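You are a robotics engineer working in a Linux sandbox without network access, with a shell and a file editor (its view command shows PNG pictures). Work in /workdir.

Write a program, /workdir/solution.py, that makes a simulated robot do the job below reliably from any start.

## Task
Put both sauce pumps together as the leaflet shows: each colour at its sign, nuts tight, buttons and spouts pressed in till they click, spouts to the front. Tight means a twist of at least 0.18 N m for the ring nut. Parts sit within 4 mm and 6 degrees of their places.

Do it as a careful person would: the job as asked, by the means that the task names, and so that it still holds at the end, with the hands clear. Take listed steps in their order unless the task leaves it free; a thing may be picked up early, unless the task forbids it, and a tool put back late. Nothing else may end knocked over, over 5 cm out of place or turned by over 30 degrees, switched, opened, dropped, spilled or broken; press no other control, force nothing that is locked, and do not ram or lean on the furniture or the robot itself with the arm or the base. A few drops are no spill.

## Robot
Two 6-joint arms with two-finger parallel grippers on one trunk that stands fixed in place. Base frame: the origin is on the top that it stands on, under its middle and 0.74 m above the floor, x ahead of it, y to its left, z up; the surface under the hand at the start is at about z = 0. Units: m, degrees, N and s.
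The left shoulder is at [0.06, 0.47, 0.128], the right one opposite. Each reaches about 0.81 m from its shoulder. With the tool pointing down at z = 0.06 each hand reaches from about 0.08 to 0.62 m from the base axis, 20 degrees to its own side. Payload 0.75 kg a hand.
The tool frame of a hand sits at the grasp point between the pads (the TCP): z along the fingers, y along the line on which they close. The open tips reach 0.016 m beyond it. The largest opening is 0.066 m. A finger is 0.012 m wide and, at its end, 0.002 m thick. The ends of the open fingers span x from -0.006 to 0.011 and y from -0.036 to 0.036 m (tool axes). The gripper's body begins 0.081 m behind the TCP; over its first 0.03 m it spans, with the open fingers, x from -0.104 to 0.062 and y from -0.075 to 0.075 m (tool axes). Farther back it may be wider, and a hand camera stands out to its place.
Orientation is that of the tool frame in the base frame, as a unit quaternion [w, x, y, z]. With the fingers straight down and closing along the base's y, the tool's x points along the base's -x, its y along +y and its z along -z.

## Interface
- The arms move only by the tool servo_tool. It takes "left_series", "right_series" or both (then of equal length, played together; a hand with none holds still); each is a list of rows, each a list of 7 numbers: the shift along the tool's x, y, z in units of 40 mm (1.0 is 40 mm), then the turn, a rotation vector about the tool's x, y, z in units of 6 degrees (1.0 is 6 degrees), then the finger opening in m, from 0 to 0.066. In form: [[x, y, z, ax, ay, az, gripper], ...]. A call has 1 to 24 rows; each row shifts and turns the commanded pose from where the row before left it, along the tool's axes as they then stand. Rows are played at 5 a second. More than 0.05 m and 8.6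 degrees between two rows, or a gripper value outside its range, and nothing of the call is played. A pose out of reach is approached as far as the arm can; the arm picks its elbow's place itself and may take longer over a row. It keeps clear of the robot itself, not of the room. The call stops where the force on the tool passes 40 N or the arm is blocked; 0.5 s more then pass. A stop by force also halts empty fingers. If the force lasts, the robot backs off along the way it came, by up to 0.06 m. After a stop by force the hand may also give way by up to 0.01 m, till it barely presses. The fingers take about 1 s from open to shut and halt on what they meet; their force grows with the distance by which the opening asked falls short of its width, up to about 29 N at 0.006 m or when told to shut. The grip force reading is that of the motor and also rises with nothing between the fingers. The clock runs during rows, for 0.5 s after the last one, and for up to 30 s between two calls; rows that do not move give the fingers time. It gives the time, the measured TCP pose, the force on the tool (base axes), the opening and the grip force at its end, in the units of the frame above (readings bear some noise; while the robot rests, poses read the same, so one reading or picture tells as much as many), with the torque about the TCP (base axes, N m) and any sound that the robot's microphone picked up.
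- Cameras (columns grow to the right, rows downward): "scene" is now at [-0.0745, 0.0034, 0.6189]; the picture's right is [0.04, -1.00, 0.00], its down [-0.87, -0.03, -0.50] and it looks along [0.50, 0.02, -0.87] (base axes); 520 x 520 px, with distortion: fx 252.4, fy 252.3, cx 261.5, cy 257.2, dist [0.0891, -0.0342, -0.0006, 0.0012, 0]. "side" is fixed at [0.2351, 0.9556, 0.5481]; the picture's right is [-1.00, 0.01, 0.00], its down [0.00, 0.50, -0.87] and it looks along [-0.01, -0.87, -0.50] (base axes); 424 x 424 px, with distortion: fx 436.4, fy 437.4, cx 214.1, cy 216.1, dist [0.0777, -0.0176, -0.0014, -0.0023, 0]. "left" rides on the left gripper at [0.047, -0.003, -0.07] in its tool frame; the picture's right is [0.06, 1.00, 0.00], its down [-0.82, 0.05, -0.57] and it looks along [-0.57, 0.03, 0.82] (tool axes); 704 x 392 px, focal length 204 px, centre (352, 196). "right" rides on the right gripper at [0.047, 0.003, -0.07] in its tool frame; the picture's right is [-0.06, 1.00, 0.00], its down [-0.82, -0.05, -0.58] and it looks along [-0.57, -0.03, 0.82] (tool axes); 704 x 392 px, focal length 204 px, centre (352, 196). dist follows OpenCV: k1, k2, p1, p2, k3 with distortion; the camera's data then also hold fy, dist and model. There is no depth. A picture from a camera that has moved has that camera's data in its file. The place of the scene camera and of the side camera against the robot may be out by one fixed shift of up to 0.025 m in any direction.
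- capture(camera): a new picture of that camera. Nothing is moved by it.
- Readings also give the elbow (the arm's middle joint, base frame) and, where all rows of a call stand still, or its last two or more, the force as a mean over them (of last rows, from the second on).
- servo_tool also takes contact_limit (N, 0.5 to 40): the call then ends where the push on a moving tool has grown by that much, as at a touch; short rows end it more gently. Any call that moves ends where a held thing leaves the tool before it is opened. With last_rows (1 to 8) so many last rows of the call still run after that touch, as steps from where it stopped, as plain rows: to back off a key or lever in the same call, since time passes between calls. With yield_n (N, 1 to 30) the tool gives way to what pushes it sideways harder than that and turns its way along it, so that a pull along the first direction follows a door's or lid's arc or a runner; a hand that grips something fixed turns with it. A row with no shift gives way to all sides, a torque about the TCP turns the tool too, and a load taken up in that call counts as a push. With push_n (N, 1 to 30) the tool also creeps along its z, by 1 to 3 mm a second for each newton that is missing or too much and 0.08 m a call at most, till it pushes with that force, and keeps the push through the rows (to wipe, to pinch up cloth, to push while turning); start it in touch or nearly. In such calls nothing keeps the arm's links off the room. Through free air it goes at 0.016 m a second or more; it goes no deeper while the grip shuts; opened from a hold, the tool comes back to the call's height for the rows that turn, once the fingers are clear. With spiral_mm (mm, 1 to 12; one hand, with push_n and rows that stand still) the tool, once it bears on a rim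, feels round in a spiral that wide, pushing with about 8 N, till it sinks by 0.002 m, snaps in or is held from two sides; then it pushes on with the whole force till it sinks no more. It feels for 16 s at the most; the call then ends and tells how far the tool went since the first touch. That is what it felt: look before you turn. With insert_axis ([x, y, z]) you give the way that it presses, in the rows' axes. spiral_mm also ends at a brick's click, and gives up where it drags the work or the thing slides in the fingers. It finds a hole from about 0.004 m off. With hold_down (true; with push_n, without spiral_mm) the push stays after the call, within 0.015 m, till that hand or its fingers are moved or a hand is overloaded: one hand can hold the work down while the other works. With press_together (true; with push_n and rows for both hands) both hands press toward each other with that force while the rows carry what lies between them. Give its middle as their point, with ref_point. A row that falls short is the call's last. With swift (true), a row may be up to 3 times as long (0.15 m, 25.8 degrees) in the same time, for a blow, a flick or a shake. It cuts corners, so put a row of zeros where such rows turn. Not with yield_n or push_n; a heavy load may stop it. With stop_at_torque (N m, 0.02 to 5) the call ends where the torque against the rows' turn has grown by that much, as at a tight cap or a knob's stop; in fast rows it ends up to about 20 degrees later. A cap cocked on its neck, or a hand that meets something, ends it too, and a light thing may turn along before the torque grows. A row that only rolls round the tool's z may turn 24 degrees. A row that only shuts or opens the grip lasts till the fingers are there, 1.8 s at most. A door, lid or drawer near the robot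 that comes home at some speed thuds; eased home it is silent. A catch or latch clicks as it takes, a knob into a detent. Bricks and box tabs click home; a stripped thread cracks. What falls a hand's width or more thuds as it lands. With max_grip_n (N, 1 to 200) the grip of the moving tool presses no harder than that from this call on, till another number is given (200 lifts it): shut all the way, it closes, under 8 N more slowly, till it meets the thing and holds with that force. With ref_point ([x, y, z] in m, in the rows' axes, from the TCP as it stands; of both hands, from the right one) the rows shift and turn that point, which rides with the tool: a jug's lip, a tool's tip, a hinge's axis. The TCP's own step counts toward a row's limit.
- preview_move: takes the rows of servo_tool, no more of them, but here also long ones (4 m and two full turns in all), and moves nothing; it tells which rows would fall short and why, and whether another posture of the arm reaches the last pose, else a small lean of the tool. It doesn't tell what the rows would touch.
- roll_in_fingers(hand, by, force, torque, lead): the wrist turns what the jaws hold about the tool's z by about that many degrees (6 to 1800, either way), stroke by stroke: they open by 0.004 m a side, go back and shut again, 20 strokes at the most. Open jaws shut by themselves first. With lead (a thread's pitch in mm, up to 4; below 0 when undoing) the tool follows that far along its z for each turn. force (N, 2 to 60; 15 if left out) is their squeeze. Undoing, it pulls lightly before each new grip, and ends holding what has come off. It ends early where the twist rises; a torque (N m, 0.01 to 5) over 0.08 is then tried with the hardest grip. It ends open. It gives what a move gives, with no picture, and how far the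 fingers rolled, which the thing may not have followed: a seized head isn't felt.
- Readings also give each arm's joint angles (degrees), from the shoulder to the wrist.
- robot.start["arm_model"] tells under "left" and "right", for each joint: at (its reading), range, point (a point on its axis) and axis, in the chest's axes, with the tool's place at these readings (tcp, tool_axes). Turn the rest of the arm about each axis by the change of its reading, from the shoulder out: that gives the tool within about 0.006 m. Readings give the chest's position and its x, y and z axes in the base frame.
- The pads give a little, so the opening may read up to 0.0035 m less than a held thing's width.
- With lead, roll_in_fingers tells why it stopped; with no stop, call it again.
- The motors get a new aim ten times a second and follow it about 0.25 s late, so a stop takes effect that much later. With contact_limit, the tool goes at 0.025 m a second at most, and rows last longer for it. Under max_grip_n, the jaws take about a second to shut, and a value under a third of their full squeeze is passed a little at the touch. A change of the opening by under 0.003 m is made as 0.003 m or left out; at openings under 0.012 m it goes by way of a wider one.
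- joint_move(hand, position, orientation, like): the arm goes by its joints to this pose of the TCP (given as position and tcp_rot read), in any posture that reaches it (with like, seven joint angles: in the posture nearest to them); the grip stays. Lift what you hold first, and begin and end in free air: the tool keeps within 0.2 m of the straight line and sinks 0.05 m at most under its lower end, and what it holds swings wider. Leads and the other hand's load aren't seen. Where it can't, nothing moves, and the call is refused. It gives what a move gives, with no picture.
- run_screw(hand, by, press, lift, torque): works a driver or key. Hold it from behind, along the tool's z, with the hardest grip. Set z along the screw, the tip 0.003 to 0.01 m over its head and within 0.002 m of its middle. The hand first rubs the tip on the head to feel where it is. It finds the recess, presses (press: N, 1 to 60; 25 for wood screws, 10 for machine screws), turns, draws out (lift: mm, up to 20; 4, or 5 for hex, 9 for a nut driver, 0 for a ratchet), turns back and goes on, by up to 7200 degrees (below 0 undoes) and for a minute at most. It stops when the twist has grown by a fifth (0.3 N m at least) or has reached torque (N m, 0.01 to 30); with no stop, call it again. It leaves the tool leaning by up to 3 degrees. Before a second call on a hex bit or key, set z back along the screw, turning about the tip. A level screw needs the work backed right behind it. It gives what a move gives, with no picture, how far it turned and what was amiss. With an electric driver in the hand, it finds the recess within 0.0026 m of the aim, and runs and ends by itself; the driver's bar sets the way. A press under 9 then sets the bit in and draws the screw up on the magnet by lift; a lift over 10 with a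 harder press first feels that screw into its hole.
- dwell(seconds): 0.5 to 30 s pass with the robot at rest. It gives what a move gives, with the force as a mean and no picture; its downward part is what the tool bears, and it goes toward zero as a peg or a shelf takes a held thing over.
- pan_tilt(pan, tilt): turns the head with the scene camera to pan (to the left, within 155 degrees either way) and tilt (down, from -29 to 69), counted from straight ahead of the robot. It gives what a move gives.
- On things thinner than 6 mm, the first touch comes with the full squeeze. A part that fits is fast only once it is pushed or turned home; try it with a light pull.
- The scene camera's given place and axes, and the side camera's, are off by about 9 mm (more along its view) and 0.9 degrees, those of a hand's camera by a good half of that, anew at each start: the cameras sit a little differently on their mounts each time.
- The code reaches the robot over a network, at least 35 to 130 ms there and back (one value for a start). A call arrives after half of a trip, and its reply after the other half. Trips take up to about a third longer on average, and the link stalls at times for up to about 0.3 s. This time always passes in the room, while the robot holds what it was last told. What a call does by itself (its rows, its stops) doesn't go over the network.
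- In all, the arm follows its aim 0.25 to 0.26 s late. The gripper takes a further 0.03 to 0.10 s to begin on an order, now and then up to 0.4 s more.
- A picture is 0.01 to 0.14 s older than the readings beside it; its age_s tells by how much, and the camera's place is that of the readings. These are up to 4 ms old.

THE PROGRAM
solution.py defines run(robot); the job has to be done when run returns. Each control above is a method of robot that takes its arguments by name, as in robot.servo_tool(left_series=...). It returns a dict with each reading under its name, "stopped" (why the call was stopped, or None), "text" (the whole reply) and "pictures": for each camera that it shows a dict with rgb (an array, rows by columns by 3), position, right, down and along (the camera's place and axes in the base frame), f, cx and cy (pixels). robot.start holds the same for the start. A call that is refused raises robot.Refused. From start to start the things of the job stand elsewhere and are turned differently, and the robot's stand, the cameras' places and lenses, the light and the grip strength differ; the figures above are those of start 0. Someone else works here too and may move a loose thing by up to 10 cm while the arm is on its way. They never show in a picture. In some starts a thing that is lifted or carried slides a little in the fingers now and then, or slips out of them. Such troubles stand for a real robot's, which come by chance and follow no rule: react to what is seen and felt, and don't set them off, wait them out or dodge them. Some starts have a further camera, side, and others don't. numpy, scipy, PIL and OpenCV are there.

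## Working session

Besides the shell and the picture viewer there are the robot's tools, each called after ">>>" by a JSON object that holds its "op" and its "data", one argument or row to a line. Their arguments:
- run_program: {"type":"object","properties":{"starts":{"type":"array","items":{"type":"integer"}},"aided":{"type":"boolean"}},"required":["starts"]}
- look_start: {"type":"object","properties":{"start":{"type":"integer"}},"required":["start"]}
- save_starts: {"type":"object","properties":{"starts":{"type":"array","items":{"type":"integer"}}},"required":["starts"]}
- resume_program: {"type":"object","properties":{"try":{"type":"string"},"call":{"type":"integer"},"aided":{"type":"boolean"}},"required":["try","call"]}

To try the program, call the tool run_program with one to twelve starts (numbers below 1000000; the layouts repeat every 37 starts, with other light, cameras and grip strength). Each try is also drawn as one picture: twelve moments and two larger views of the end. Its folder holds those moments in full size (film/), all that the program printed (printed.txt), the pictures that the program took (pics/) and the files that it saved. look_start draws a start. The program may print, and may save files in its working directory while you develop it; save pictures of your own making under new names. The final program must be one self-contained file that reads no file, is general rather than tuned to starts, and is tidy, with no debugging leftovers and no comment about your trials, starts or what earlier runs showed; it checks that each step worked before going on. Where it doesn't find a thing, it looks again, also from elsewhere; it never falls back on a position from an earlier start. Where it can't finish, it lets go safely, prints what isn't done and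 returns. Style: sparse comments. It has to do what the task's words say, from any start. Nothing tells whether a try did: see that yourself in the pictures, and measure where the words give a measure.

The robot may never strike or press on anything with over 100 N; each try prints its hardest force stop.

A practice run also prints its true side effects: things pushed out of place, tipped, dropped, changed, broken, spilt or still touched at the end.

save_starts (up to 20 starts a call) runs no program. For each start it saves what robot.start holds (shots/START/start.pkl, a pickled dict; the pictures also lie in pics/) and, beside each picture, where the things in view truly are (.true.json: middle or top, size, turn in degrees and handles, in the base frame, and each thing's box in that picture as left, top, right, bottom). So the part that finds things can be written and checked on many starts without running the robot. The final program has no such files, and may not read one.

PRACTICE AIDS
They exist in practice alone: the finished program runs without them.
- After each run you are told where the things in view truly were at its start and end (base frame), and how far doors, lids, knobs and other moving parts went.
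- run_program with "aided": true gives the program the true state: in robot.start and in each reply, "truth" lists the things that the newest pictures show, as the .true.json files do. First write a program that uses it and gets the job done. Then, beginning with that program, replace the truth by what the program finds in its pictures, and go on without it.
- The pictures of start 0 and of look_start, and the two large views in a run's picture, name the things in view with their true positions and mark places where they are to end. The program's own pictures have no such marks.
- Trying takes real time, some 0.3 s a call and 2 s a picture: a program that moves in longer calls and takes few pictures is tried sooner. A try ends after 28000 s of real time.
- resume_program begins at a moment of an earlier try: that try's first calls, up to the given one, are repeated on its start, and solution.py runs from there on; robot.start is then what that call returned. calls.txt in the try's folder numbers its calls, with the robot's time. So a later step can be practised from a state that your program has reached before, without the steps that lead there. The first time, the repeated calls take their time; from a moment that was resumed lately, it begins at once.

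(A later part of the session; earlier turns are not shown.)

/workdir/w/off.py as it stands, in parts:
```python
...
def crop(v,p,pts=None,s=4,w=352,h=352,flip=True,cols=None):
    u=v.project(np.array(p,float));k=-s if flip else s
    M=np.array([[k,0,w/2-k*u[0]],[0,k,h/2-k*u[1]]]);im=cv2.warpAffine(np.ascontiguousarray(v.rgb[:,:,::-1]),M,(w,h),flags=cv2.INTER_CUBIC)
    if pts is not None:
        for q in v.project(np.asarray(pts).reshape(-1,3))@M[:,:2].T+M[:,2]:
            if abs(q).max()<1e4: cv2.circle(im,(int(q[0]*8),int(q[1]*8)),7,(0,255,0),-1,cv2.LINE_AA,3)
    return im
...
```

>>> {"op": "run_program", "data": {
  "starts": [141,132,133,134,135,139,119],
  "aided": false
}}

```text
start 141: the program ran to its end; ended at 1179 s after 622 calls; force stops 0; side effects: none; picture: runs/042_start141/film.png
truly, at the start (base frame, m): sauce stand middle [0.216, -0.036, 0.071], turned -169.0 degrees; pump barrel middle [0.415, 0.32, 0.054], turned 2.0 degrees; valve ball middle [0.462, 0.055, 0.008], turned -25.0 degrees; pump spring middle [0.305, 0.209, 0.033], turned 176.0 degrees; red plunger middle [0.519, -0.151, 0.01], turned -30.0 degrees; pump barrel middle [0.359, -0.213, 0.054], turned 133.0 degrees; valve ball middle [0.211, -0.191, 0.008], turned -79.0 degrees; pump spring middle [0.385, -0.444, 0.025], turned 112.0 degrees; yellow plunger middle [0.359, 0.294, 0.04], turned -137.0 degrees; ring nut middle [0.283, 0.357, 0.022], turned -87.0 degrees; red pump button middle [0.287, 0.28, 0.022], turned -87.0 degrees; spout middle [0.386, 0.199, 0.044], turned -87.0 degrees; ring nut middle [0.274, -0.224, 0.022], turned -104.0 degrees; yellow pump button middle [0.285, -0.312, 0.022], turned -90.0 degrees; spout middle [0.379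, -0.398, 0.043], turned -90.0 degrees; grey parts tray middle [0.342, 0.285, 0.015], turned -87.0 degrees
truly, at the end (base frame, m): sauce stand middle [0.215, -0.036, 0.071], turned -169.0 degrees; pump spring middle [0.16, -0.062, 0.096], turned 119.0 degrees; red plunger middle [0.277, -0.04, 0.153], turned 15.0 degrees; pump barrel middle [0.277, -0.04, 0.107], turned 178.0 degrees; valve ball middle [0.277, -0.04, 0.073], turned 37.0 degrees; pump spring middle [0.277, -0.039, 0.096], turned -97.0 degrees; yellow plunger middle [0.159, -0.062, 0.153], turned 172.0 degrees; ring nut middle [0.159, -0.062, 0.143], turned -89.0 degrees; red pump button middle [0.277, -0.04, 0.188], turned -101.0 degrees; spout middle [0.259, 0.051, 0.162], turned -168.0 degrees; ring nut middle [0.277, -0.039, 0.143], turned -130.0 degrees; yellow pump button middle [0.159, -0.062, 0.188], turned -45.0 degrees; spout middle [0.142, 0.028, 0.162], turned -169.0 degrees; purple parts tray middle [0.34, -0.31, 0.015], turned -90.0 degrees; grey parts tray middle [0.342, 0.285, 0.015], turned -87.0 degrees; sauce pump leaflet middle [0.616, 0.37, 0.133], turned -90.0 degrees
Both pumps are put together.

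start 132: the program ran to its end; ended at 1249 s after 659 calls; force stops 0; side effects: none; picture: runs/042_start132/film.png
truly, at the start (base frame, m): sauce stand middle [0.341, -0.088, 0.071], turned -89.0 degrees; pump barrel middle [0.352, 0.204, 0.054], turned -178.0 degrees; valve ball middle [0.239, -0.008, 0.008], turned 144.0 degrees; pump spring middle [0.303, 0.344, 0.025], turned 27.0 degrees; red plunger middle [0.426, -0.368, 0.04], turned -108.0 degrees; pump barrel middle [0.418, -0.315, 0.054], turned -98.0 degrees; valve ball middle [0.327, -0.351, 0.016], turned -153.0 degrees; pump spring middle [0.373, -0.368, 0.033], turned 126.0 degrees; yellow plunger middle [0.368, 0.344, 0.032], turned 68.0 degrees; ring nut middle [0.292, 0.276, 0.022], turned -88.0 degrees; red pump button middle [0.272, 0.186, 0.022], turned 35.0 degrees; spout middle [0.393, 0.117, 0.044], turned -88.0 degrees; ring nut middle [0.28, -0.295, 0.022], turned 77.0 degrees; yellow pump button middle [0.262, -0.389, 0.022], turned -30.0 degrees; spout middle [0.362, -0.484, 0.044], turned -98.0 degrees; grey parts tray middle [0.35, 0.204, 0.015], turned -88.0 degrees
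truly, at the end (base frame, m): sauce stand middle [0.341, -0.088, 0.071], turned -89.0 degrees; pump barrel middle [0.355, -0.027, 0.107], turned 165.0 degrees; valve ball middle [0.355, -0.027, 0.073], turned 90.0 degrees; pump spring middle [0.355, -0.027, 0.096], turned 55.0 degrees; red plunger middle [0.355, -0.028, 0.153], turned -63.0 degrees; pump barrel middle [0.356, -0.147, 0.107], turned -98.0 degrees; valve ball middle [0.356, -0.147, 0.073], turned -94.0 degrees; pump spring middle [0.356, -0.147, 0.096], turned 149.0 degrees; yellow plunger middle [0.356, -0.148, 0.153], turned -59.0 degrees; ring nut middle [0.355, -0.028, 0.143], turned -53.0 degrees; red pump button middle [0.355, -0.028, 0.188], turned -19.0 degrees; spout middle [0.263, -0.029, 0.162], turned -90.0 degrees; ring nut middle [0.357, -0.148, 0.143], turned -162.0 degrees; yellow pump button middle [0.356, -0.148, 0.188], turned 0.0 degrees; spout middle [0.264, -0.149, 0.162], turned -90.0 degrees; purple parts tray middle [0.336, -0.392, 0.015], turned -98.0 degrees
Trying again: the nut is not where it was
Both pumps are put together.

start 133: the program ran to its end; ended at 1067 s after 588 calls; force stops 0; side effects: none; picture: runs/042_start133/film.png
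truly, at the start (base frame, m): sauce stand middle [0.211, 0.03, 0.071], turned -164.0 degrees; pump barrel middle [0.421, 0.435, 0.054], turned -91.0 degrees; valve ball middle [0.233, 0.33, 0.019], turned 6.0 degrees; pump spring middle [0.357, 0.342, 0.033], turned 57.0 degrees; red plunger middle [0.281, -0.319, 0.04], turned -76.0 degrees; pump barrel middle [0.425, -0.155, 0.054], turned -100.0 degrees; valve ball middle [0.343, -0.283, 0.016], turned 133.0 degrees; pump spring middle [0.342, -0.155, 0.033], turned -179.0 degrees; yellow plunger middle [0.451, 0.363, 0.04], turned 139.0 degrees; ring nut middle [0.296, 0.424, 0.022], turned -91.0 degrees; red pump button middle [0.298, 0.316, 0.022], turned -150.0 degrees; spout middle [0.387, 0.26, 0.044], turned -91.0 degrees; ring nut middle [0.284, -0.129, 0.022], turned 94.0 degrees; yellow pump button middle [0.286, -0.223, 0.022], turned -100.0 degrees; spout middle [0.365, -0.324, 0.044], turned -99.0 degrees; grey parts tray middle [0.35, 0.348, 0.015], turned -91.0 degrees
truly, at the end (base frame, m): sauce stand middle [0.211, 0.03, 0.071], turned -164.0 degrees; pump barrel middle [0.272, 0.033, 0.107], turned -121.0 degrees; valve ball middle [0.272, 0.033, 0.073], turned 5.0 degrees; pump spring middle [0.271, 0.034, 0.096], turned -11.0 degrees; red plunger middle [0.272, 0.033, 0.153], turned -3.0 degrees; pump barrel middle [0.157, -0.001, 0.107], turned -59.0 degrees; valve ball middle [0.157, -0.001, 0.073], turned 106.0 degrees; yellow plunger middle [0.157, -0.001, 0.153], turned 71.0 degrees; ring nut middle [0.272, 0.033, 0.143], turned -93.0 degrees; red pump button middle [0.272, 0.033, 0.188], turned 165.0 degrees; spout middle [0.246, 0.121, 0.162], turned -163.0 degrees; ring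 nut middle [0.157, -0.001, 0.143], turned 84.0 degrees; yellow pump button middle [0.157, -0.001, 0.188], turned -92.0 degrees; spout middle [0.131, 0.087, 0.162], turned -164.0 degrees; grey parts tray middle [0.35, 0.348, 0.015], turned -91.0 degrees; purple parts tray middle [0.341, -0.23, 0.015], turned -100.0 degrees
Both pumps are put together.

start 134: the program ran to its end; ended at 1321 s after 678 calls; force stops 0; side effects: none; picture: runs/042_start134/film.png
truly, at the start (base frame, m): sauce stand middle [0.221, -0.02, 0.071], turned 134.0 degrees; pump barrel middle [0.37, 0.347, 0.054], turned -160.0 degrees; valve ball middle [0.441, 0.338, 0.016], turned -157.0 degrees; pump spring middle [0.443, 0.229, 0.033], turned -62.0 degrees; red plunger middle [0.352, -0.219, 0.04], turned 2.0 degrees; pump barrel middle [0.421, -0.276, 0.054], turned 180.0 degrees; valve ball middle [0.347, -0.341, 0.016], turned 178.0 degrees; pump spring middle [0.352, -0.281, 0.033], turned -64.0 degrees; yellow plunger middle [0.362, 0.276, 0.04], turned -160.0 degrees; ring nut middle [0.271, 0.326, 0.022], turned -61.0 degrees; red pump button middle [0.285, 0.258, 0.022], turned -90.0 degrees; spout middle [0.379, 0.172, 0.044], turned -90.0 degrees; ring nut middle [0.294, -0.236, 0.022], turned -89.0 degrees; yellow pump button middle [0.295, -0.313, 0.022], turned -89.0 degrees; spout middle [0.391, -0.397, 0.044], turned -89.0 degrees; grey parts tray middle [0.34, 0.26, 0.015], turned -90.0 degrees
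truly, at the end (base frame, m): sauce stand middle [0.221, -0.02, 0.071], turned 134.0 degrees; pump barrel middle [0.169, 0.013, 0.107], turned 141.0 degrees; valve ball middle [0.169, 0.013, 0.073], turned 94.0 degrees; pump spring middle [0.17, 0.013, 0.096], turned -60.0 degrees; red plunger middle [0.252, -0.073, 0.153], turned 27.0 degrees; pump barrel middle [0.252, -0.073, 0.107], turned -150.0 degrees; valve ball middle [0.252, -0.073, 0.073], turned 43.0 degrees; pump spring middle [0.252, -0.074, 0.096], turned -55.0 degrees; yellow plunger middle [0.169, 0.013, 0.153], turned 160.0 degrees; ring nut middle [0.168, 0.014, 0.143], turned -106.0 degrees; red pump button middle [0.252, -0.073, 0.188], turned -100.0 degrees; spout middle [0.235, 0.077, 0.162], turned 134.0 degrees; ring nut middle [0.251, -0.073, 0.143], turned -112.0 degrees; yellow pump button middle [0.169, 0.013, 0.188], turned -36.0 degrees; spout middle [0.318, -0.01, 0.162], turned 134.0 degrees; purple parts tray middle [0.35, -0.31, 0.015], turned -89.0 degrees
Trying again: the spout has left the fingers
Both pumps are put together.

start 135: the program ran to its end; ended at 1111 s after 574 calls; force stops 0; side effects: none; picture: runs/042_start135/film.png
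truly, at the start (base frame, m): sauce stand middle [0.297, -0.027, 0.071], turned 92.0 degrees; pump barrel middle [0.371, 0.369, 0.054], turned 136.0 degrees; valve ball middle [0.363, 0.285, 0.016], turned 1.0 degrees; pump spring middle [0.207, 0.387, 0.025], turned 121.0 degrees; red plunger middle [0.375, -0.271, 0.04], turned -10.0 degrees; pump barrel middle [0.363, -0.342, 0.054], turned -85.0 degrees; pump spring middle [0.298, -0.369, 0.033], turned 131.0 degrees; yellow plunger middle [0.445, 0.302, 0.04], turned 12.0 degrees; ring nut middle [0.271, 0.388, 0.022], turned 0.0 degrees; red pump button middle [0.287, 0.302, 0.022], turned -90.0 degrees; spout middle [0.381, 0.216, 0.044], turned -90.0 degrees; ring nut middle [0.286, -0.242, 0.022], turned -127.0 degrees; yellow pump button middle [0.293, -0.314, 0.022], turned -97.0 degrees; spout middle [0.375, -0.411, 0.044], turned -97.0 degrees; grey parts tray middle [0.342, 0.304, 0.015], turned -90.0 degrees; purple parts tray middle [0.347, -0.319, 0.015], turned -97.0 degrees
truly, at the end (base frame, m): sauce stand middle [0.297, -0.027, 0.071], turned 92.0 degrees; pump barrel middle [0.28, 0.032, 0.107], turned 11.0 degrees; pump spring middle [0.279, 0.031, 0.096], turned -20.0 degrees; red plunger middle [0.284, -0.087, 0.153], turned 11.0 degrees; pump barrel middle [0.284, -0.087, 0.107], turned -63.0 degrees; pump spring middle [0.284, -0.088, 0.096], turned 84.0 degrees; yellow plunger middle [0.28, 0.032, 0.153], turned -10.0 degrees; ring nut middle [0.28, 0.032, 0.143], turned -103.0 degrees; red pump button middle [0.284, -0.087, 0.188], turned -53.0 degrees; spout middle [0.372, 0.035, 0.162], turned 92.0 degrees; ring nut middle [0.284, -0.088, 0.143], turned -41.0 degrees; yellow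 pump button middle [0.28, 0.032, 0.188], turned -68.0 degrees; spout middle [0.376, -0.085, 0.162], turned 92.0 degrees; purple parts tray middle [0.347, -0.319, 0.015], turned -97.0 degrees; grey parts tray middle [0.342, 0.304, 0.015], turned -90.0 degrees; sauce pump leaflet middle [0.587, 0.324, 0.133], turned -94.0 degrees
Both pumps are put together.

start 139: the program ran to its end; ended at 1280 s after 684 calls; force stops 0; side effects: none; picture: runs/042_start139/film.png
truly, at the start (base frame, m): sauce stand middle [0.243, -0.015, 0.071], turned 146.0 degrees; pump barrel middle [0.363, 0.276, 0.054], turned -2.0 degrees; valve ball middle [0.205, 0.217, 0.008], turned 21.0 degrees; pump spring middle [0.205, 0.333, 0.025], turned -142.0 degrees; red plunger middle [0.405, -0.504, 0.01], turned 3.0 degrees; pump barrel middle [0.408, -0.267, 0.054], turned 117.0 degrees; valve ball middle [0.078, -0.27, 0.008], turned -82.0 degrees; pump spring middle [0.349, -0.23, 0.033], turned -77.0 degrees; yellow plunger middle [0.252, 0.168, 0.04], turned -66.0 degrees; ring nut middle [0.285, 0.335, 0.022], turned -90.0 degrees; red pump button middle [0.27, 0.253, 0.022], turned 124.0 degrees; spout middle [0.379, 0.172, 0.044], turned -90.0 degrees; ring nut middle [0.285, -0.235, 0.022], turned -90.0 degrees; yellow pump button middle [0.285, -0.327, 0.022], turned -174.0 degrees; spout middle [0.379, -0.398, 0.044], turned -90.0 degrees; grey parts tray middle [0.34, 0.26, 0.015], turned -90.0 degrees
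truly, at the end (base frame, m): sauce stand middle [0.243, -0.015, 0.071], turned 146.0 degrees; pump barrel middle [0.185, 0.007, 0.107], turned -78.0 degrees; valve ball middle [0.185, 0.007, 0.073], turned -149.0 degrees; pump spring middle [0.185, 0.007, 0.096], turned -108.0 degrees; red plunger middle [0.283, -0.061, 0.153], turned -115.0 degrees; pump barrel middle [0.284, -0.061, 0.107], turned 146.0 degrees; valve ball middle [0.284, -0.061, 0.073], turned -127.0 degrees; pump spring middle [0.283, -0.062, 0.096], turned -14.0 degrees; yellow plunger middle [0.184, 0.006, 0.153], turned -60.0 degrees; ring nut middle [0.185, 0.007, 0.143], turned -123.0 degrees; red pump button middle [0.283, -0.061, 0.188], turned 94.0 degrees; spout middle [0.237, 0.082, 0.162], turned 145.0 degrees; ring nut middle [0.284, -0.061, 0.143], turned -77.0 degrees; yellow pump button middle [0.184, 0.006, 0.188], turned -135.0 degrees; spout middle [0.335, 0.016, 0.162], turned 147.0 degrees; purple parts tray middle [0.34, -0.31, 0.015], turned -90.0 degrees
Trying again: the nut is not where it was
Both pumps are put together.

start 119: the program ran to its end; ended at 1180 s after 604 calls; force stops 0; side effects: none; picture: runs/042_start119/film.png
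truly, at the start (base frame, m): sauce stand middle [0.348, -0.134, 0.071], turned -74.0 degrees; pump barrel middle [0.369, 0.274, 0.054], turned 50.0 degrees; valve ball middle [0.249, -0.023, 0.008], turned 171.0 degrees; pump spring middle [0.349, 0.128, 0.033], turned -69.0 degrees; red plunger middle [0.342, -0.544, 0.032], turned 69.0 degrees; pump barrel middle [0.349, -0.343, 0.054], turned 176.0 degrees; valve ball middle [0.205, -0.28, 0.008], turned -140.0 degrees; pump spring middle [0.354, -0.424, 0.033], turned 119.0 degrees; yellow plunger middle [0.345, 0.218, 0.04], turned -147.0 degrees; ring nut middle [0.29, 0.256, 0.022], turned -93.0 degrees; red pump button middle [0.286, 0.179, 0.022], turned -93.0 degrees; spout middle [0.375, 0.088, 0.044], turned -93.0 degrees; ring nut middle [0.285, -0.335, 0.022], turned -90.0 degrees; yellow pump button middle [0.282, -0.4, 0.022], turned -177.0 degrees; spout middle [0.379, -0.498, 0.044], turned -90.0 degrees; grey parts tray middle [0.341, 0.178, 0.015], turned -93.0 degrees
truly, at the end (base frame, m): sauce stand middle [0.348, -0.134, 0.071], turned -74.0 degrees; pump barrel middle [0.346, -0.071, 0.107], turned 27.0 degrees; valve ball middle [0.38, -0.188, 0.073], turned 98.0 degrees; pump spring middle [0.345, -0.071, 0.096], turned -43.0 degrees; red plunger middle [0.346, -0.071, 0.153], turned -143.0 degrees; pump barrel middle [0.38, -0.188, 0.107], turned -151.0 degrees; pump spring middle [0.38, -0.188, 0.096], turned 141.0 degrees; yellow plunger middle [0.379, -0.187, 0.153], turned 132.0 degrees; ring nut middle [0.346, -0.072, 0.143], turned -79.0 degrees; red pump button middle [0.346, -0.071, 0.188], turned -33.0 degrees; spout middle [0.257, -0.097, 0.162], turned -74.0 degrees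; ring nut middle [0.379, -0.187, 0.143], turned -119.0 degrees; yellow pump button middle [0.379, -0.187, 0.188], turned -162.0 degrees; spout middle [0.291, -0.214, 0.162], turned -72.0 degrees; purple parts tray middle [0.34, -0.41, 0.015], turned -90.0 degrees; grey parts tray middle [0.34, 0.178, 0.015], turned -93.0 degrees
Both pumps are put together.
```

View /workdir/runs/042_start134/film.png

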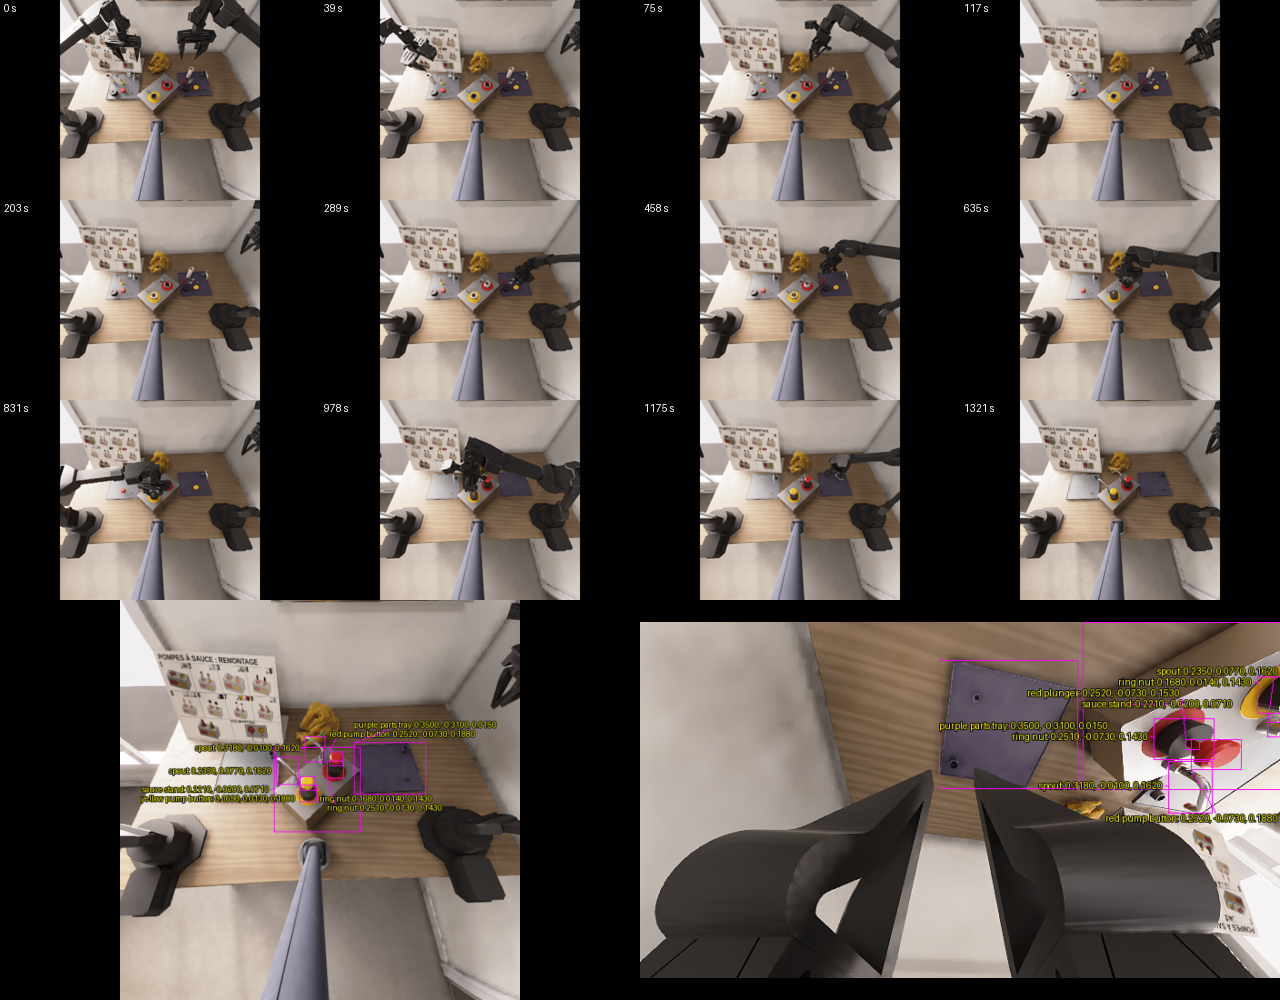

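```bash
cd /workdir; cp solution.py w/final_b.py; ls runs/042_start134; cat runs/042_start134/printed.txt; grep -n -i "thud\|stopp\|left the" runs/042_start134/calls.txt | head; head -5 runs/042_start134/calls.txt
```

```text
calls.txt
film
film.png
pics
printed.txt
solution.py
Trying again: the spout has left the fingers
Both pumps are put together.
1 0.8 s joint_move
2 4.0 s servo_tool
3 4.8 s joint_move
4 7.9 s servo_tool
5 10.7 s servo_tool
```

>>> {"op": "run_program", "data": {
  "starts": [111,112,113,114,115,116,117],
  "aided": false
}}

```text
start 111: the program ran to its end; ended at 1089 s after 587 calls; force stops 0; side effects: none; picture: runs/043_start111/film.png
truly, at the start (base frame, m): sauce stand middle [0.199, -0.001, 0.071], turned -10.0 degrees; pump barrel middle [0.353, 0.351, 0.054], turned -167.0 degrees; valve ball middle [0.29, 0.438, 0.016], turned 134.0 degrees; pump spring middle [0.388, 0.295, 0.033], turned -150.0 degrees; red plunger middle [0.304, -0.298, 0.04], turned 33.0 degrees; pump barrel middle [0.429, -0.121, 0.046], turned 80.0 degrees; valve ball middle [0.423, -0.391, 0.008], turned -89.0 degrees; pump spring middle [0.194, -0.383, 0.033], turned 155.0 degrees; yellow plunger middle [0.289, 0.318, 0.04], turned 16.0 degrees; ring nut middle [0.237, 0.408, 0.022], turned -93.0 degrees; red pump button middle [0.232, 0.331, 0.022], turned -93.0 degrees; spout middle [0.322, 0.24, 0.044], turned -93.0 degrees; ring nut middle [0.225, -0.205, 0.022], turned -87.0 degrees; yellow pump button middle [0.242, -0.267, 0.022], turned 76.0 degrees; spout middle [0.328, -0.362, 0.044], turned -87.0 degrees; purple parts tray middle [0.284, -0.277, 0.015], turned -87.0 degrees
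truly, at the end (base frame, m): sauce stand middle [0.199, -0.001, 0.071], turned -10.0 degrees; pump barrel middle [0.142, 0.024, 0.107], turned 142.0 degrees; valve ball middle [0.261, 0.003, 0.073], turned 7.0 degrees; pump spring middle [0.142, 0.024, 0.096], turned 112.0 degrees; red plunger middle [0.142, 0.025, 0.153], turned 123.0 degrees; pump barrel middle [0.261, 0.003, 0.107], turned 102.0 degrees; pump spring middle [0.261, 0.003, 0.096], turned 94.0 degrees; yellow plunger middle [0.261, 0.003, 0.153], turned -28.0 degrees; ring nut middle [0.143, 0.024, 0.143], turned -104.0 degrees; red pump button middle [0.142, 0.025, 0.188], turned -123.0 degrees; spout middle [0.127, -0.066, 0.162], turned -9.0 degrees; ring nut middle [0.261, 0.004, 0.143], turned 67.0 degrees; yellow pump button middle [0.261, 0.003, 0.188], turned 61.0 degrees; spout middle [0.246, -0.087, 0.162], turned -9.0 degrees; grey parts tray middle [0.287, 0.33, 0.015], turned -93.0 degrees; purple parts tray middle [0.284, -0.277, 0.015], turned -87.0 degrees
Both pumps are put together.

start 112: the program ran to its end; ended at 1151 s after 602 calls; force stops 0; side effects: none; picture: runs/043_start112/film.png
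truly, at the start (base frame, m): sauce stand middle [0.269, 0.026, 0.071], turned 174.0 degrees; pump barrel middle [0.307, 0.275, 0.054], turned 110.0 degrees; valve ball middle [0.325, 0.179, 0.008], turned 96.0 degrees; pump spring middle [0.157, 0.197, 0.025], turned 106.0 degrees; red plunger middle [0.317, -0.254, 0.04], turned -88.0 degrees; pump barrel middle [0.347, -0.167, 0.054], turned -88.0 degrees; valve ball middle [0.226, -0.347, 0.016], turned -164.0 degrees; pump spring middle [0.37, -0.231, 0.033], turned -88.0 degrees; yellow plunger middle [0.354, 0.335, 0.04], turned -35.0 degrees; ring nut middle [0.235, 0.385, 0.022], turned -90.0 degrees; red pump button middle [0.235, 0.308, 0.022], turned -90.0 degrees; spout middle [0.329, 0.222, 0.044], turned -90.0 degrees; ring nut middle [0.204, -0.178, 0.022], turned -142.0 degrees; yellow pump button middle [0.225, -0.261, 0.022], turned -88.0 degrees; spout middle [0.322, -0.344, 0.044], turned -88.0 degrees; purple parts tray middle [0.28, -0.257, 0.015], turned -88.0 degrees
truly, at the end (base frame, m): sauce stand middle [0.269, 0.027, 0.071], turned 174.0 degrees; pump barrel middle [0.208, 0.017, 0.107], turned 49.0 degrees; pump spring middle [0.327, 0.005, 0.096], turned 76.0 degrees; red plunger middle [0.327, 0.006, 0.153], turned -73.0 degrees; pump barrel middle [0.327, 0.005, 0.107], turned -74.0 degrees; pump spring middle [0.207, 0.017, 0.096], turned -42.0 degrees; yellow plunger middle [0.207, 0.017, 0.153], turned -88.0 degrees; ring nut middle [0.327, 0.006, 0.143], turned 84.0 degrees; red pump button middle [0.327, 0.006, 0.188], turned -45.0 degrees; spout middle [0.336, 0.097, 0.162], turned 175.0 degrees; ring nut middle [0.207, 0.018, 0.143], turned -89.0 degrees; yellow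 pump button middle [0.207, 0.017, 0.188], turned -126.0 degrees; spout middle [0.217, 0.109, 0.162], turned 174.0 degrees; grey parts tray middle [0.289, 0.311, 0.015], turned -90.0 degrees; purple parts tray middle [0.28, -0.257, 0.015], turned -88.0 degrees; sauce pump leaflet middle [0.544, 0.429, 0.133], turned -91.0 degrees
Both pumps are put together.

start 113: the program ran to its end; ended at 1308 s after 686 calls; force stops 0; side effects: none; picture: runs/043_start113/film.png
truly, at the start (base frame, m): sauce stand middle [0.234, -0.054, 0.071], turned 179.0 degrees; pump barrel middle [0.395, 0.227, 0.054], turned 138.0 degrees; valve ball middle [0.5, 0.361, 0.008], turned 80.0 degrees; pump spring middle [0.379, 0.094, 0.013], turned -180.0 degrees; red plunger middle [0.427, -0.324, 0.04], turned -88.0 degrees; pump barrel middle [0.361, -0.201, 0.054], turned 41.0 degrees; valve ball middle [0.368, -0.329, 0.016], turned 99.0 degrees; pump spring middle [0.304, -0.388, 0.033], turned 161.0 degrees; yellow plunger middle [0.347, 0.332, 0.04], turned 171.0 degrees; ring nut middle [0.273, 0.347, 0.022], turned 6.0 degrees; red pump button middle [0.291, 0.189, 0.022], turned -35.0 degrees; spout middle [0.379, 0.172, 0.044], turned -90.0 degrees; ring nut middle [0.284, -0.227, 0.022], turned -29.0 degrees; yellow pump button middle [0.276, -0.309, 0.022], turned -84.0 degrees; spout middle [0.379, -0.385, 0.044], turned -84.0 degrees; grey parts tray middle [0.34, 0.26, 0.015], turned -90.0 degrees
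truly, at the end (base frame, m): sauce stand middle [0.234, -0.054, 0.071], turned 179.0 degrees; pump barrel middle [0.174, -0.067, 0.107], turned 100.0 degrees; pump spring middle [0.295, -0.069, 0.096], turned -122.0 degrees; red plunger middle [0.294, -0.069, 0.153], turned -62.0 degrees; pump barrel middle [0.294, -0.069, 0.107], turned 54.0 degrees; pump spring middle [0.175, -0.067, 0.096], turned -123.0 degrees; yellow plunger middle [0.174, -0.068, 0.153], turned 117.0 degrees; ring nut middle [0.174, -0.068, 0.143], turned -169.0 degrees; red pump button middle [0.294, -0.069, 0.188], turned -42.0 degrees; spout middle [0.175, 0.024, 0.162], turned -180.0 degrees; ring nut middle [0.294, -0.069, 0.143], turned -23.0 degrees; yellow pump button middle [0.174, -0.068, 0.188], turned -39.0 degrees; spout middle [0.294, 0.023, 0.162], turned -180.0 degrees; purple parts tray middle [0.33, -0.302, 0.015], turned -84.0 degrees; grey parts tray middle [0.34, 0.26, 0.015], turned -90.0 degrees; sauce pump leaflet middle [0.604, 0.346, 0.133], turned -90.0 degrees
Trying again: the nut is not where it was
Both pumps are put together.

start 114: the program ran to its end; ended at 1078 s after 558 calls; force stops 0; side effects: none; picture: runs/043_start114/film.png
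truly, at the start (base frame, m): sauce stand middle [0.268, 0.034, 0.071], turned 169.0 degrees; pump barrel middle [0.369, 0.314, 0.054], turned 1.0 degrees; valve ball middle [0.371, 0.264, 0.016], turned 5.0 degrees; pump spring middle [0.435, 0.32, 0.033], turned -176.0 degrees; red plunger middle [0.451, -0.256, 0.04], turned -59.0 degrees; pump barrel middle [0.361, -0.198, 0.054], turned 46.0 degrees; valve ball middle [0.356, -0.261, 0.016], turned -81.0 degrees; pump spring middle [0.357, -0.304, 0.033], turned 73.0 degrees; yellow plunger middle [0.358, 0.409, 0.04], turned 149.0 degrees; ring nut middle [0.289, 0.386, 0.022], turned -88.0 degrees; red pump button middle [0.311, 0.308, 0.022], turned -96.0 degrees; spout middle [0.39, 0.227, 0.044], turned -88.0 degrees; ring nut middle [0.286, -0.242, 0.022], turned -77.0 degrees; yellow pump button middle [0.303, -0.317, 0.022], turned -77.0 degrees; spout middle [0.415, -0.379, 0.044], turned -77.0 degrees; grey parts tray middle [0.347, 0.313, 0.015], turned -88.0 degrees
truly, at the end (base frame, m): sauce stand middle [0.268, 0.035, 0.071], turned 169.0 degrees; pump barrel middle [0.207, 0.031, 0.107], turned -59.0 degrees; pump spring middle [0.207, 0.031, 0.096], turned 124.0 degrees; red plunger middle [0.324, 0.009, 0.153], turned -29.0 degrees; pump barrel middle [0.324, 0.009, 0.107], turned 63.0 degrees; valve ball middle [0.324, 0.009, 0.073], turned -109.0 degrees; pump spring middle [0.325, 0.008, 0.096], turned 102.0 degrees; yellow plunger middle [0.207, 0.03, 0.153], turned 89.0 degrees; ring nut middle [0.207, 0.031, 0.143], turned -100.0 degrees; red pump button middle [0.324, 0.009, 0.188], turned -96.0 degrees; spout middle [0.224, 0.122, 0.162], turned 169.0 degrees; ring nut middle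 [0.325, 0.009, 0.143], turned -118.0 degrees; yellow pump button middle [0.207, 0.031, 0.188], turned -31.0 degrees; spout middle [0.343, 0.099, 0.162], turned 168.0 degrees; grey parts tray middle [0.347, 0.313, 0.015], turned -88.0 degrees; purple parts tray middle [0.356, -0.302, 0.015], turned -77.0 degrees
Both pumps are put together.

start 115: the program ran to its end; ended at 1325 s after 694 calls; force stops 0; side effects: none; picture: runs/043_start115/film.png
truly, at the start (base frame, m): sauce stand middle [0.291, 0.029, 0.071], turned 87.0 degrees; pump barrel middle [0.369, 0.393, 0.054], turned 178.0 degrees; valve ball middle [0.246, 0.201, 0.016], turned -80.0 degrees; pump spring middle [0.35, 0.294, 0.033], turned -60.0 degrees; red plunger middle [0.364, -0.44, 0.01], turned 8.0 degrees; pump barrel middle [0.426, -0.216, 0.054], turned -137.0 degrees; valve ball middle [0.253, -0.506, 0.008], turned -133.0 degrees; pump spring middle [0.343, -0.2, 0.033], turned -78.0 degrees; yellow plunger middle [0.426, 0.308, 0.04], turned 35.0 degrees; ring nut middle [0.285, 0.385, 0.022], turned -90.0 degrees; red pump button middle [0.285, 0.308, 0.022], turned -90.0 degrees; spout middle [0.379, 0.222, 0.044], turned -90.0 degrees; ring nut middle [0.269, -0.176, 0.022], turned -87.0 degrees; yellow pump button middle [0.273, -0.253, 0.022], turned -87.0 degrees; spout middle [0.373, -0.333, 0.044], turned -87.0 degrees; grey parts tray middle [0.34, 0.31, 0.015], turned -90.0 degrees
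truly, at the end (base frame, m): sauce stand middle [0.291, 0.029, 0.071], turned 87.0 degrees; pump barrel middle [0.28, 0.09, 0.107], turned 148.0 degrees; pump spring middle [0.28, 0.09, 0.096], turned -73.0 degrees; red plunger middle [0.273, -0.031, 0.153], turned -167.0 degrees; yellow plunger middle [0.28, 0.089, 0.153], turned -3.0 degrees; ring nut middle [0.28, 0.09, 0.143], turned -78.0 degrees; red pump button middle [0.273, -0.031, 0.188], turned -113.0 degrees; spout middle [0.372, 0.084, 0.162], turned 86.0 degrees; ring nut middle [0.273, -0.03, 0.143], turned -4.0 degrees; yellow pump button middle [0.28, 0.089, 0.188], turned -104.0 degrees; spout middle [0.365, -0.035, 0.162], turned 87.0 degrees; grey parts tray middle [0.342, 0.313, 0.015], turned -91.0 degrees; purple parts tray middle [0.328, -0.247, 0.015], turned -87.0 degrees; sauce pump leaflet middle [0.613, 0.417, 0.133], turned -89.0 degrees
Trying again: the yellow button is not where it was
Both pumps are put together.

start 116: the program ran to its end; ended at 1232 s after 657 calls; force stops 0; side effects: none; picture: runs/043_start116/film.png
truly, at the start (base frame, m): sauce stand middle [0.277, -0.006, 0.071], turned -172.0 degrees; pump barrel middle [0.359, 0.232, 0.054], turned -80.0 degrees; valve ball middle [0.325, 0.096, 0.008], turned -3.0 degrees; pump spring middle [0.438, 0.289, 0.033], turned -76.0 degrees; red plunger middle [0.299, -0.391, 0.04], turned 101.0 degrees; pump barrel middle [0.389, -0.211, 0.054], turned 166.0 degrees; valve ball middle [0.246, -0.286, 0.016], turned 137.0 degrees; pump spring middle [0.206, -0.338, 0.025], turned -30.0 degrees; yellow plunger middle [0.214, 0.147, 0.032], turned -6.0 degrees; ring nut middle [0.27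, 0.322, 0.022], turned -78.0 degrees; red pump button middle [0.305, 0.196, 0.022], turned 4.0 degrees; spout middle [0.397, 0.182, 0.044], turned -78.0 degrees; ring nut middle [0.31, -0.229, 0.022], turned 9.0 degrees; yellow pump button middle [0.301, -0.305, 0.022], turned -84.0 degrees; spout middle [0.404, -0.381, 0.044], turned -84.0 degrees; grey parts tray middle [0.34, 0.26, 0.015], turned -78.0 degrees
truly, at the end (base frame, m): sauce stand middle [0.277, -0.006, 0.071], turned -172.0 degrees; pump barrel middle [0.338, -0.013, 0.107], turned -95.0 degrees; valve ball middle [0.338, -0.013, 0.073], turned 115.0 degrees; pump spring middle [0.22, -0.028, 0.096], turned -142.0 degrees; red plunger middle [0.338, -0.013, 0.153], turned 55.0 degrees; pump barrel middle [0.22, -0.029, 0.107], turned -162.0 degrees; pump spring middle [0.338, -0.013, 0.096], turned 112.0 degrees; yellow plunger middle [0.22, -0.029, 0.153], turned -21.0 degrees; ring nut middle [0.22, -0.029, 0.143], turned -90.0 degrees; red pump button middle [0.338, -0.013, 0.188], turned -10.0 degrees; spout middle [0.326, 0.078, 0.162], turned -171.0 degrees; ring nut middle [0.339, -0.013, 0.143], turned -23.0 degrees; yellow pump button middle [0.22, -0.029, 0.188], turned -47.0 degrees; spout middle [0.206, 0.062, 0.162], turned -171.0 degrees; purple parts tray middle [0.356, -0.298, 0.015], turned -84.0 degrees; grey parts tray middle [0.34, 0.26, 0.015], turned -78.0 degrees
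Trying again: the spring is not where it was
Both pumps are put together.

start 117: the program ran to its end; ended at 1068 s after 571 calls; force stops 0; side effects: none; picture: runs/043_start117/film.png
truly, at the start (base frame, m): sauce stand middle [0.239, -0.059, 0.071], turned 22.0 degrees; pump barrel middle [0.385, 0.399, 0.046], turned 75.0 degrees; valve ball middle [0.472, 0.301, 0.008], turned -175.0 degrees; pump spring middle [0.367, 0.332, 0.033], turned -148.0 degrees; red plunger middle [0.355, -0.279, 0.04], turned -156.0 degrees; pump barrel middle [0.47, -0.176, 0.046], turned -99.0 degrees; valve ball middle [0.367, -0.438, 0.008], turned -101.0 degrees; pump spring middle [0.366, -0.214, 0.033], turned 158.0 degrees; yellow plunger middle [0.382, 0.234, 0.04], turned -29.0 degrees; ring nut middle [0.299, 0.348, 0.022], turned -40.0 degrees; red pump button middle [0.297, 0.223, 0.022], turned -144.0 degrees; spout middle [0.379, 0.172, 0.044], turned -90.0 degrees; ring nut middle [0.285, -0.235, 0.022], turned -90.0 degrees; yellow pump button middle [0.285, -0.312, 0.022], turned -90.0 degrees; spout middle [0.38, -0.398, 0.044], turned -90.0 degrees; grey parts tray middle [0.34, 0.26, 0.015], turned -90.0 degrees
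truly, at the end (base frame, m): sauce stand middle [0.239, -0.059, 0.071], turned 22.0 degrees; pump barrel middle [0.288, -0.022, 0.107], turned 32.0 degrees; pump spring middle [0.288, -0.022, 0.096], turned 156.0 degrees; red plunger middle [0.178, -0.068, 0.153], turned -114.0 degrees; pump barrel middle [0.177, -0.068, 0.107], turned -54.0 degrees; pump spring middle [0.178, -0.068, 0.096], turned -177.0 degrees; yellow plunger middle [0.288, -0.023, 0.153], turned -55.0 degrees; ring nut middle [0.289, -0.023, 0.143], turned -28.0 degrees; red pump button middle [0.178, -0.068, 0.188], turned -159.0 degrees; spout middle [0.323, -0.108, 0.162], turned 21.0 degrees; ring nut middle [0.178, -0.068, 0.143], turned -74.0 degrees; yellow pump button middle [0.288, -0.023, 0.188], turned -7.0 degrees; spout middle [0.213, -0.153, 0.162], turned 23.0 degrees; purple parts tray middle [0.34, -0.31, 0.015], turned -90.0 degrees; grey parts tray middle [0.34, 0.26, 0.015], turned -90.0 degrees; sauce pump leaflet middle [0.595, 0.373, 0.133], turned -91.0 degrees
Both pumps are put together.
```

```bash
cd /workdir; ls runs/043_start111/film | tail -5; ls runs/043_start111/pics | tail -5; ls runs/043_start111/pics | wc -l; du -sh runs; df -h . | tail -1
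python3 - <<'X'
import glob
from PIL import Image, ImageDraw
ds=sorted(glob.glob('runs/04[23]_start*'))
W=300
M=Image.new('RGB',(W*5,W*3))
for k,d in enumerate(ds):
    fs=sorted(glob.glob(d+'/film/*'))
    f=[x for x in fs if 'scene' in x] or fs
    im=Image.open(f[-1]).convert('RGB')
    if k==0: print(fs[-4:],im.size)
    w,h=im.size
    c=im.crop((int(w*.25),int(h*.2),int(w*.75),int(h*.7))).resize((W,W),Image.LANCZOS)
    ImageDraw.Draw(c).text((4,4),d[-3:],fill=(0,255,0))
    M.paste(c,(k%5*W,k//5*W))
M.save('w/ends.png')
X
```

```text
07_458s.png
08_633s.png
09_837s.png
10_935s.png
11_1089s.png
627_left.png
629_left.json
629_left.png
637_left.json
637_left.png
288
8.8G	runs
/dev/vda        252G   11G   71G  13% /
['runs/042_start119/film/08_767s.png', 'runs/042_start119/film/09_900s.png', 'runs/042_start119/film/10_1050s.png', 'runs/042_start119/film/11_1180s.png'] (640, 400)
```

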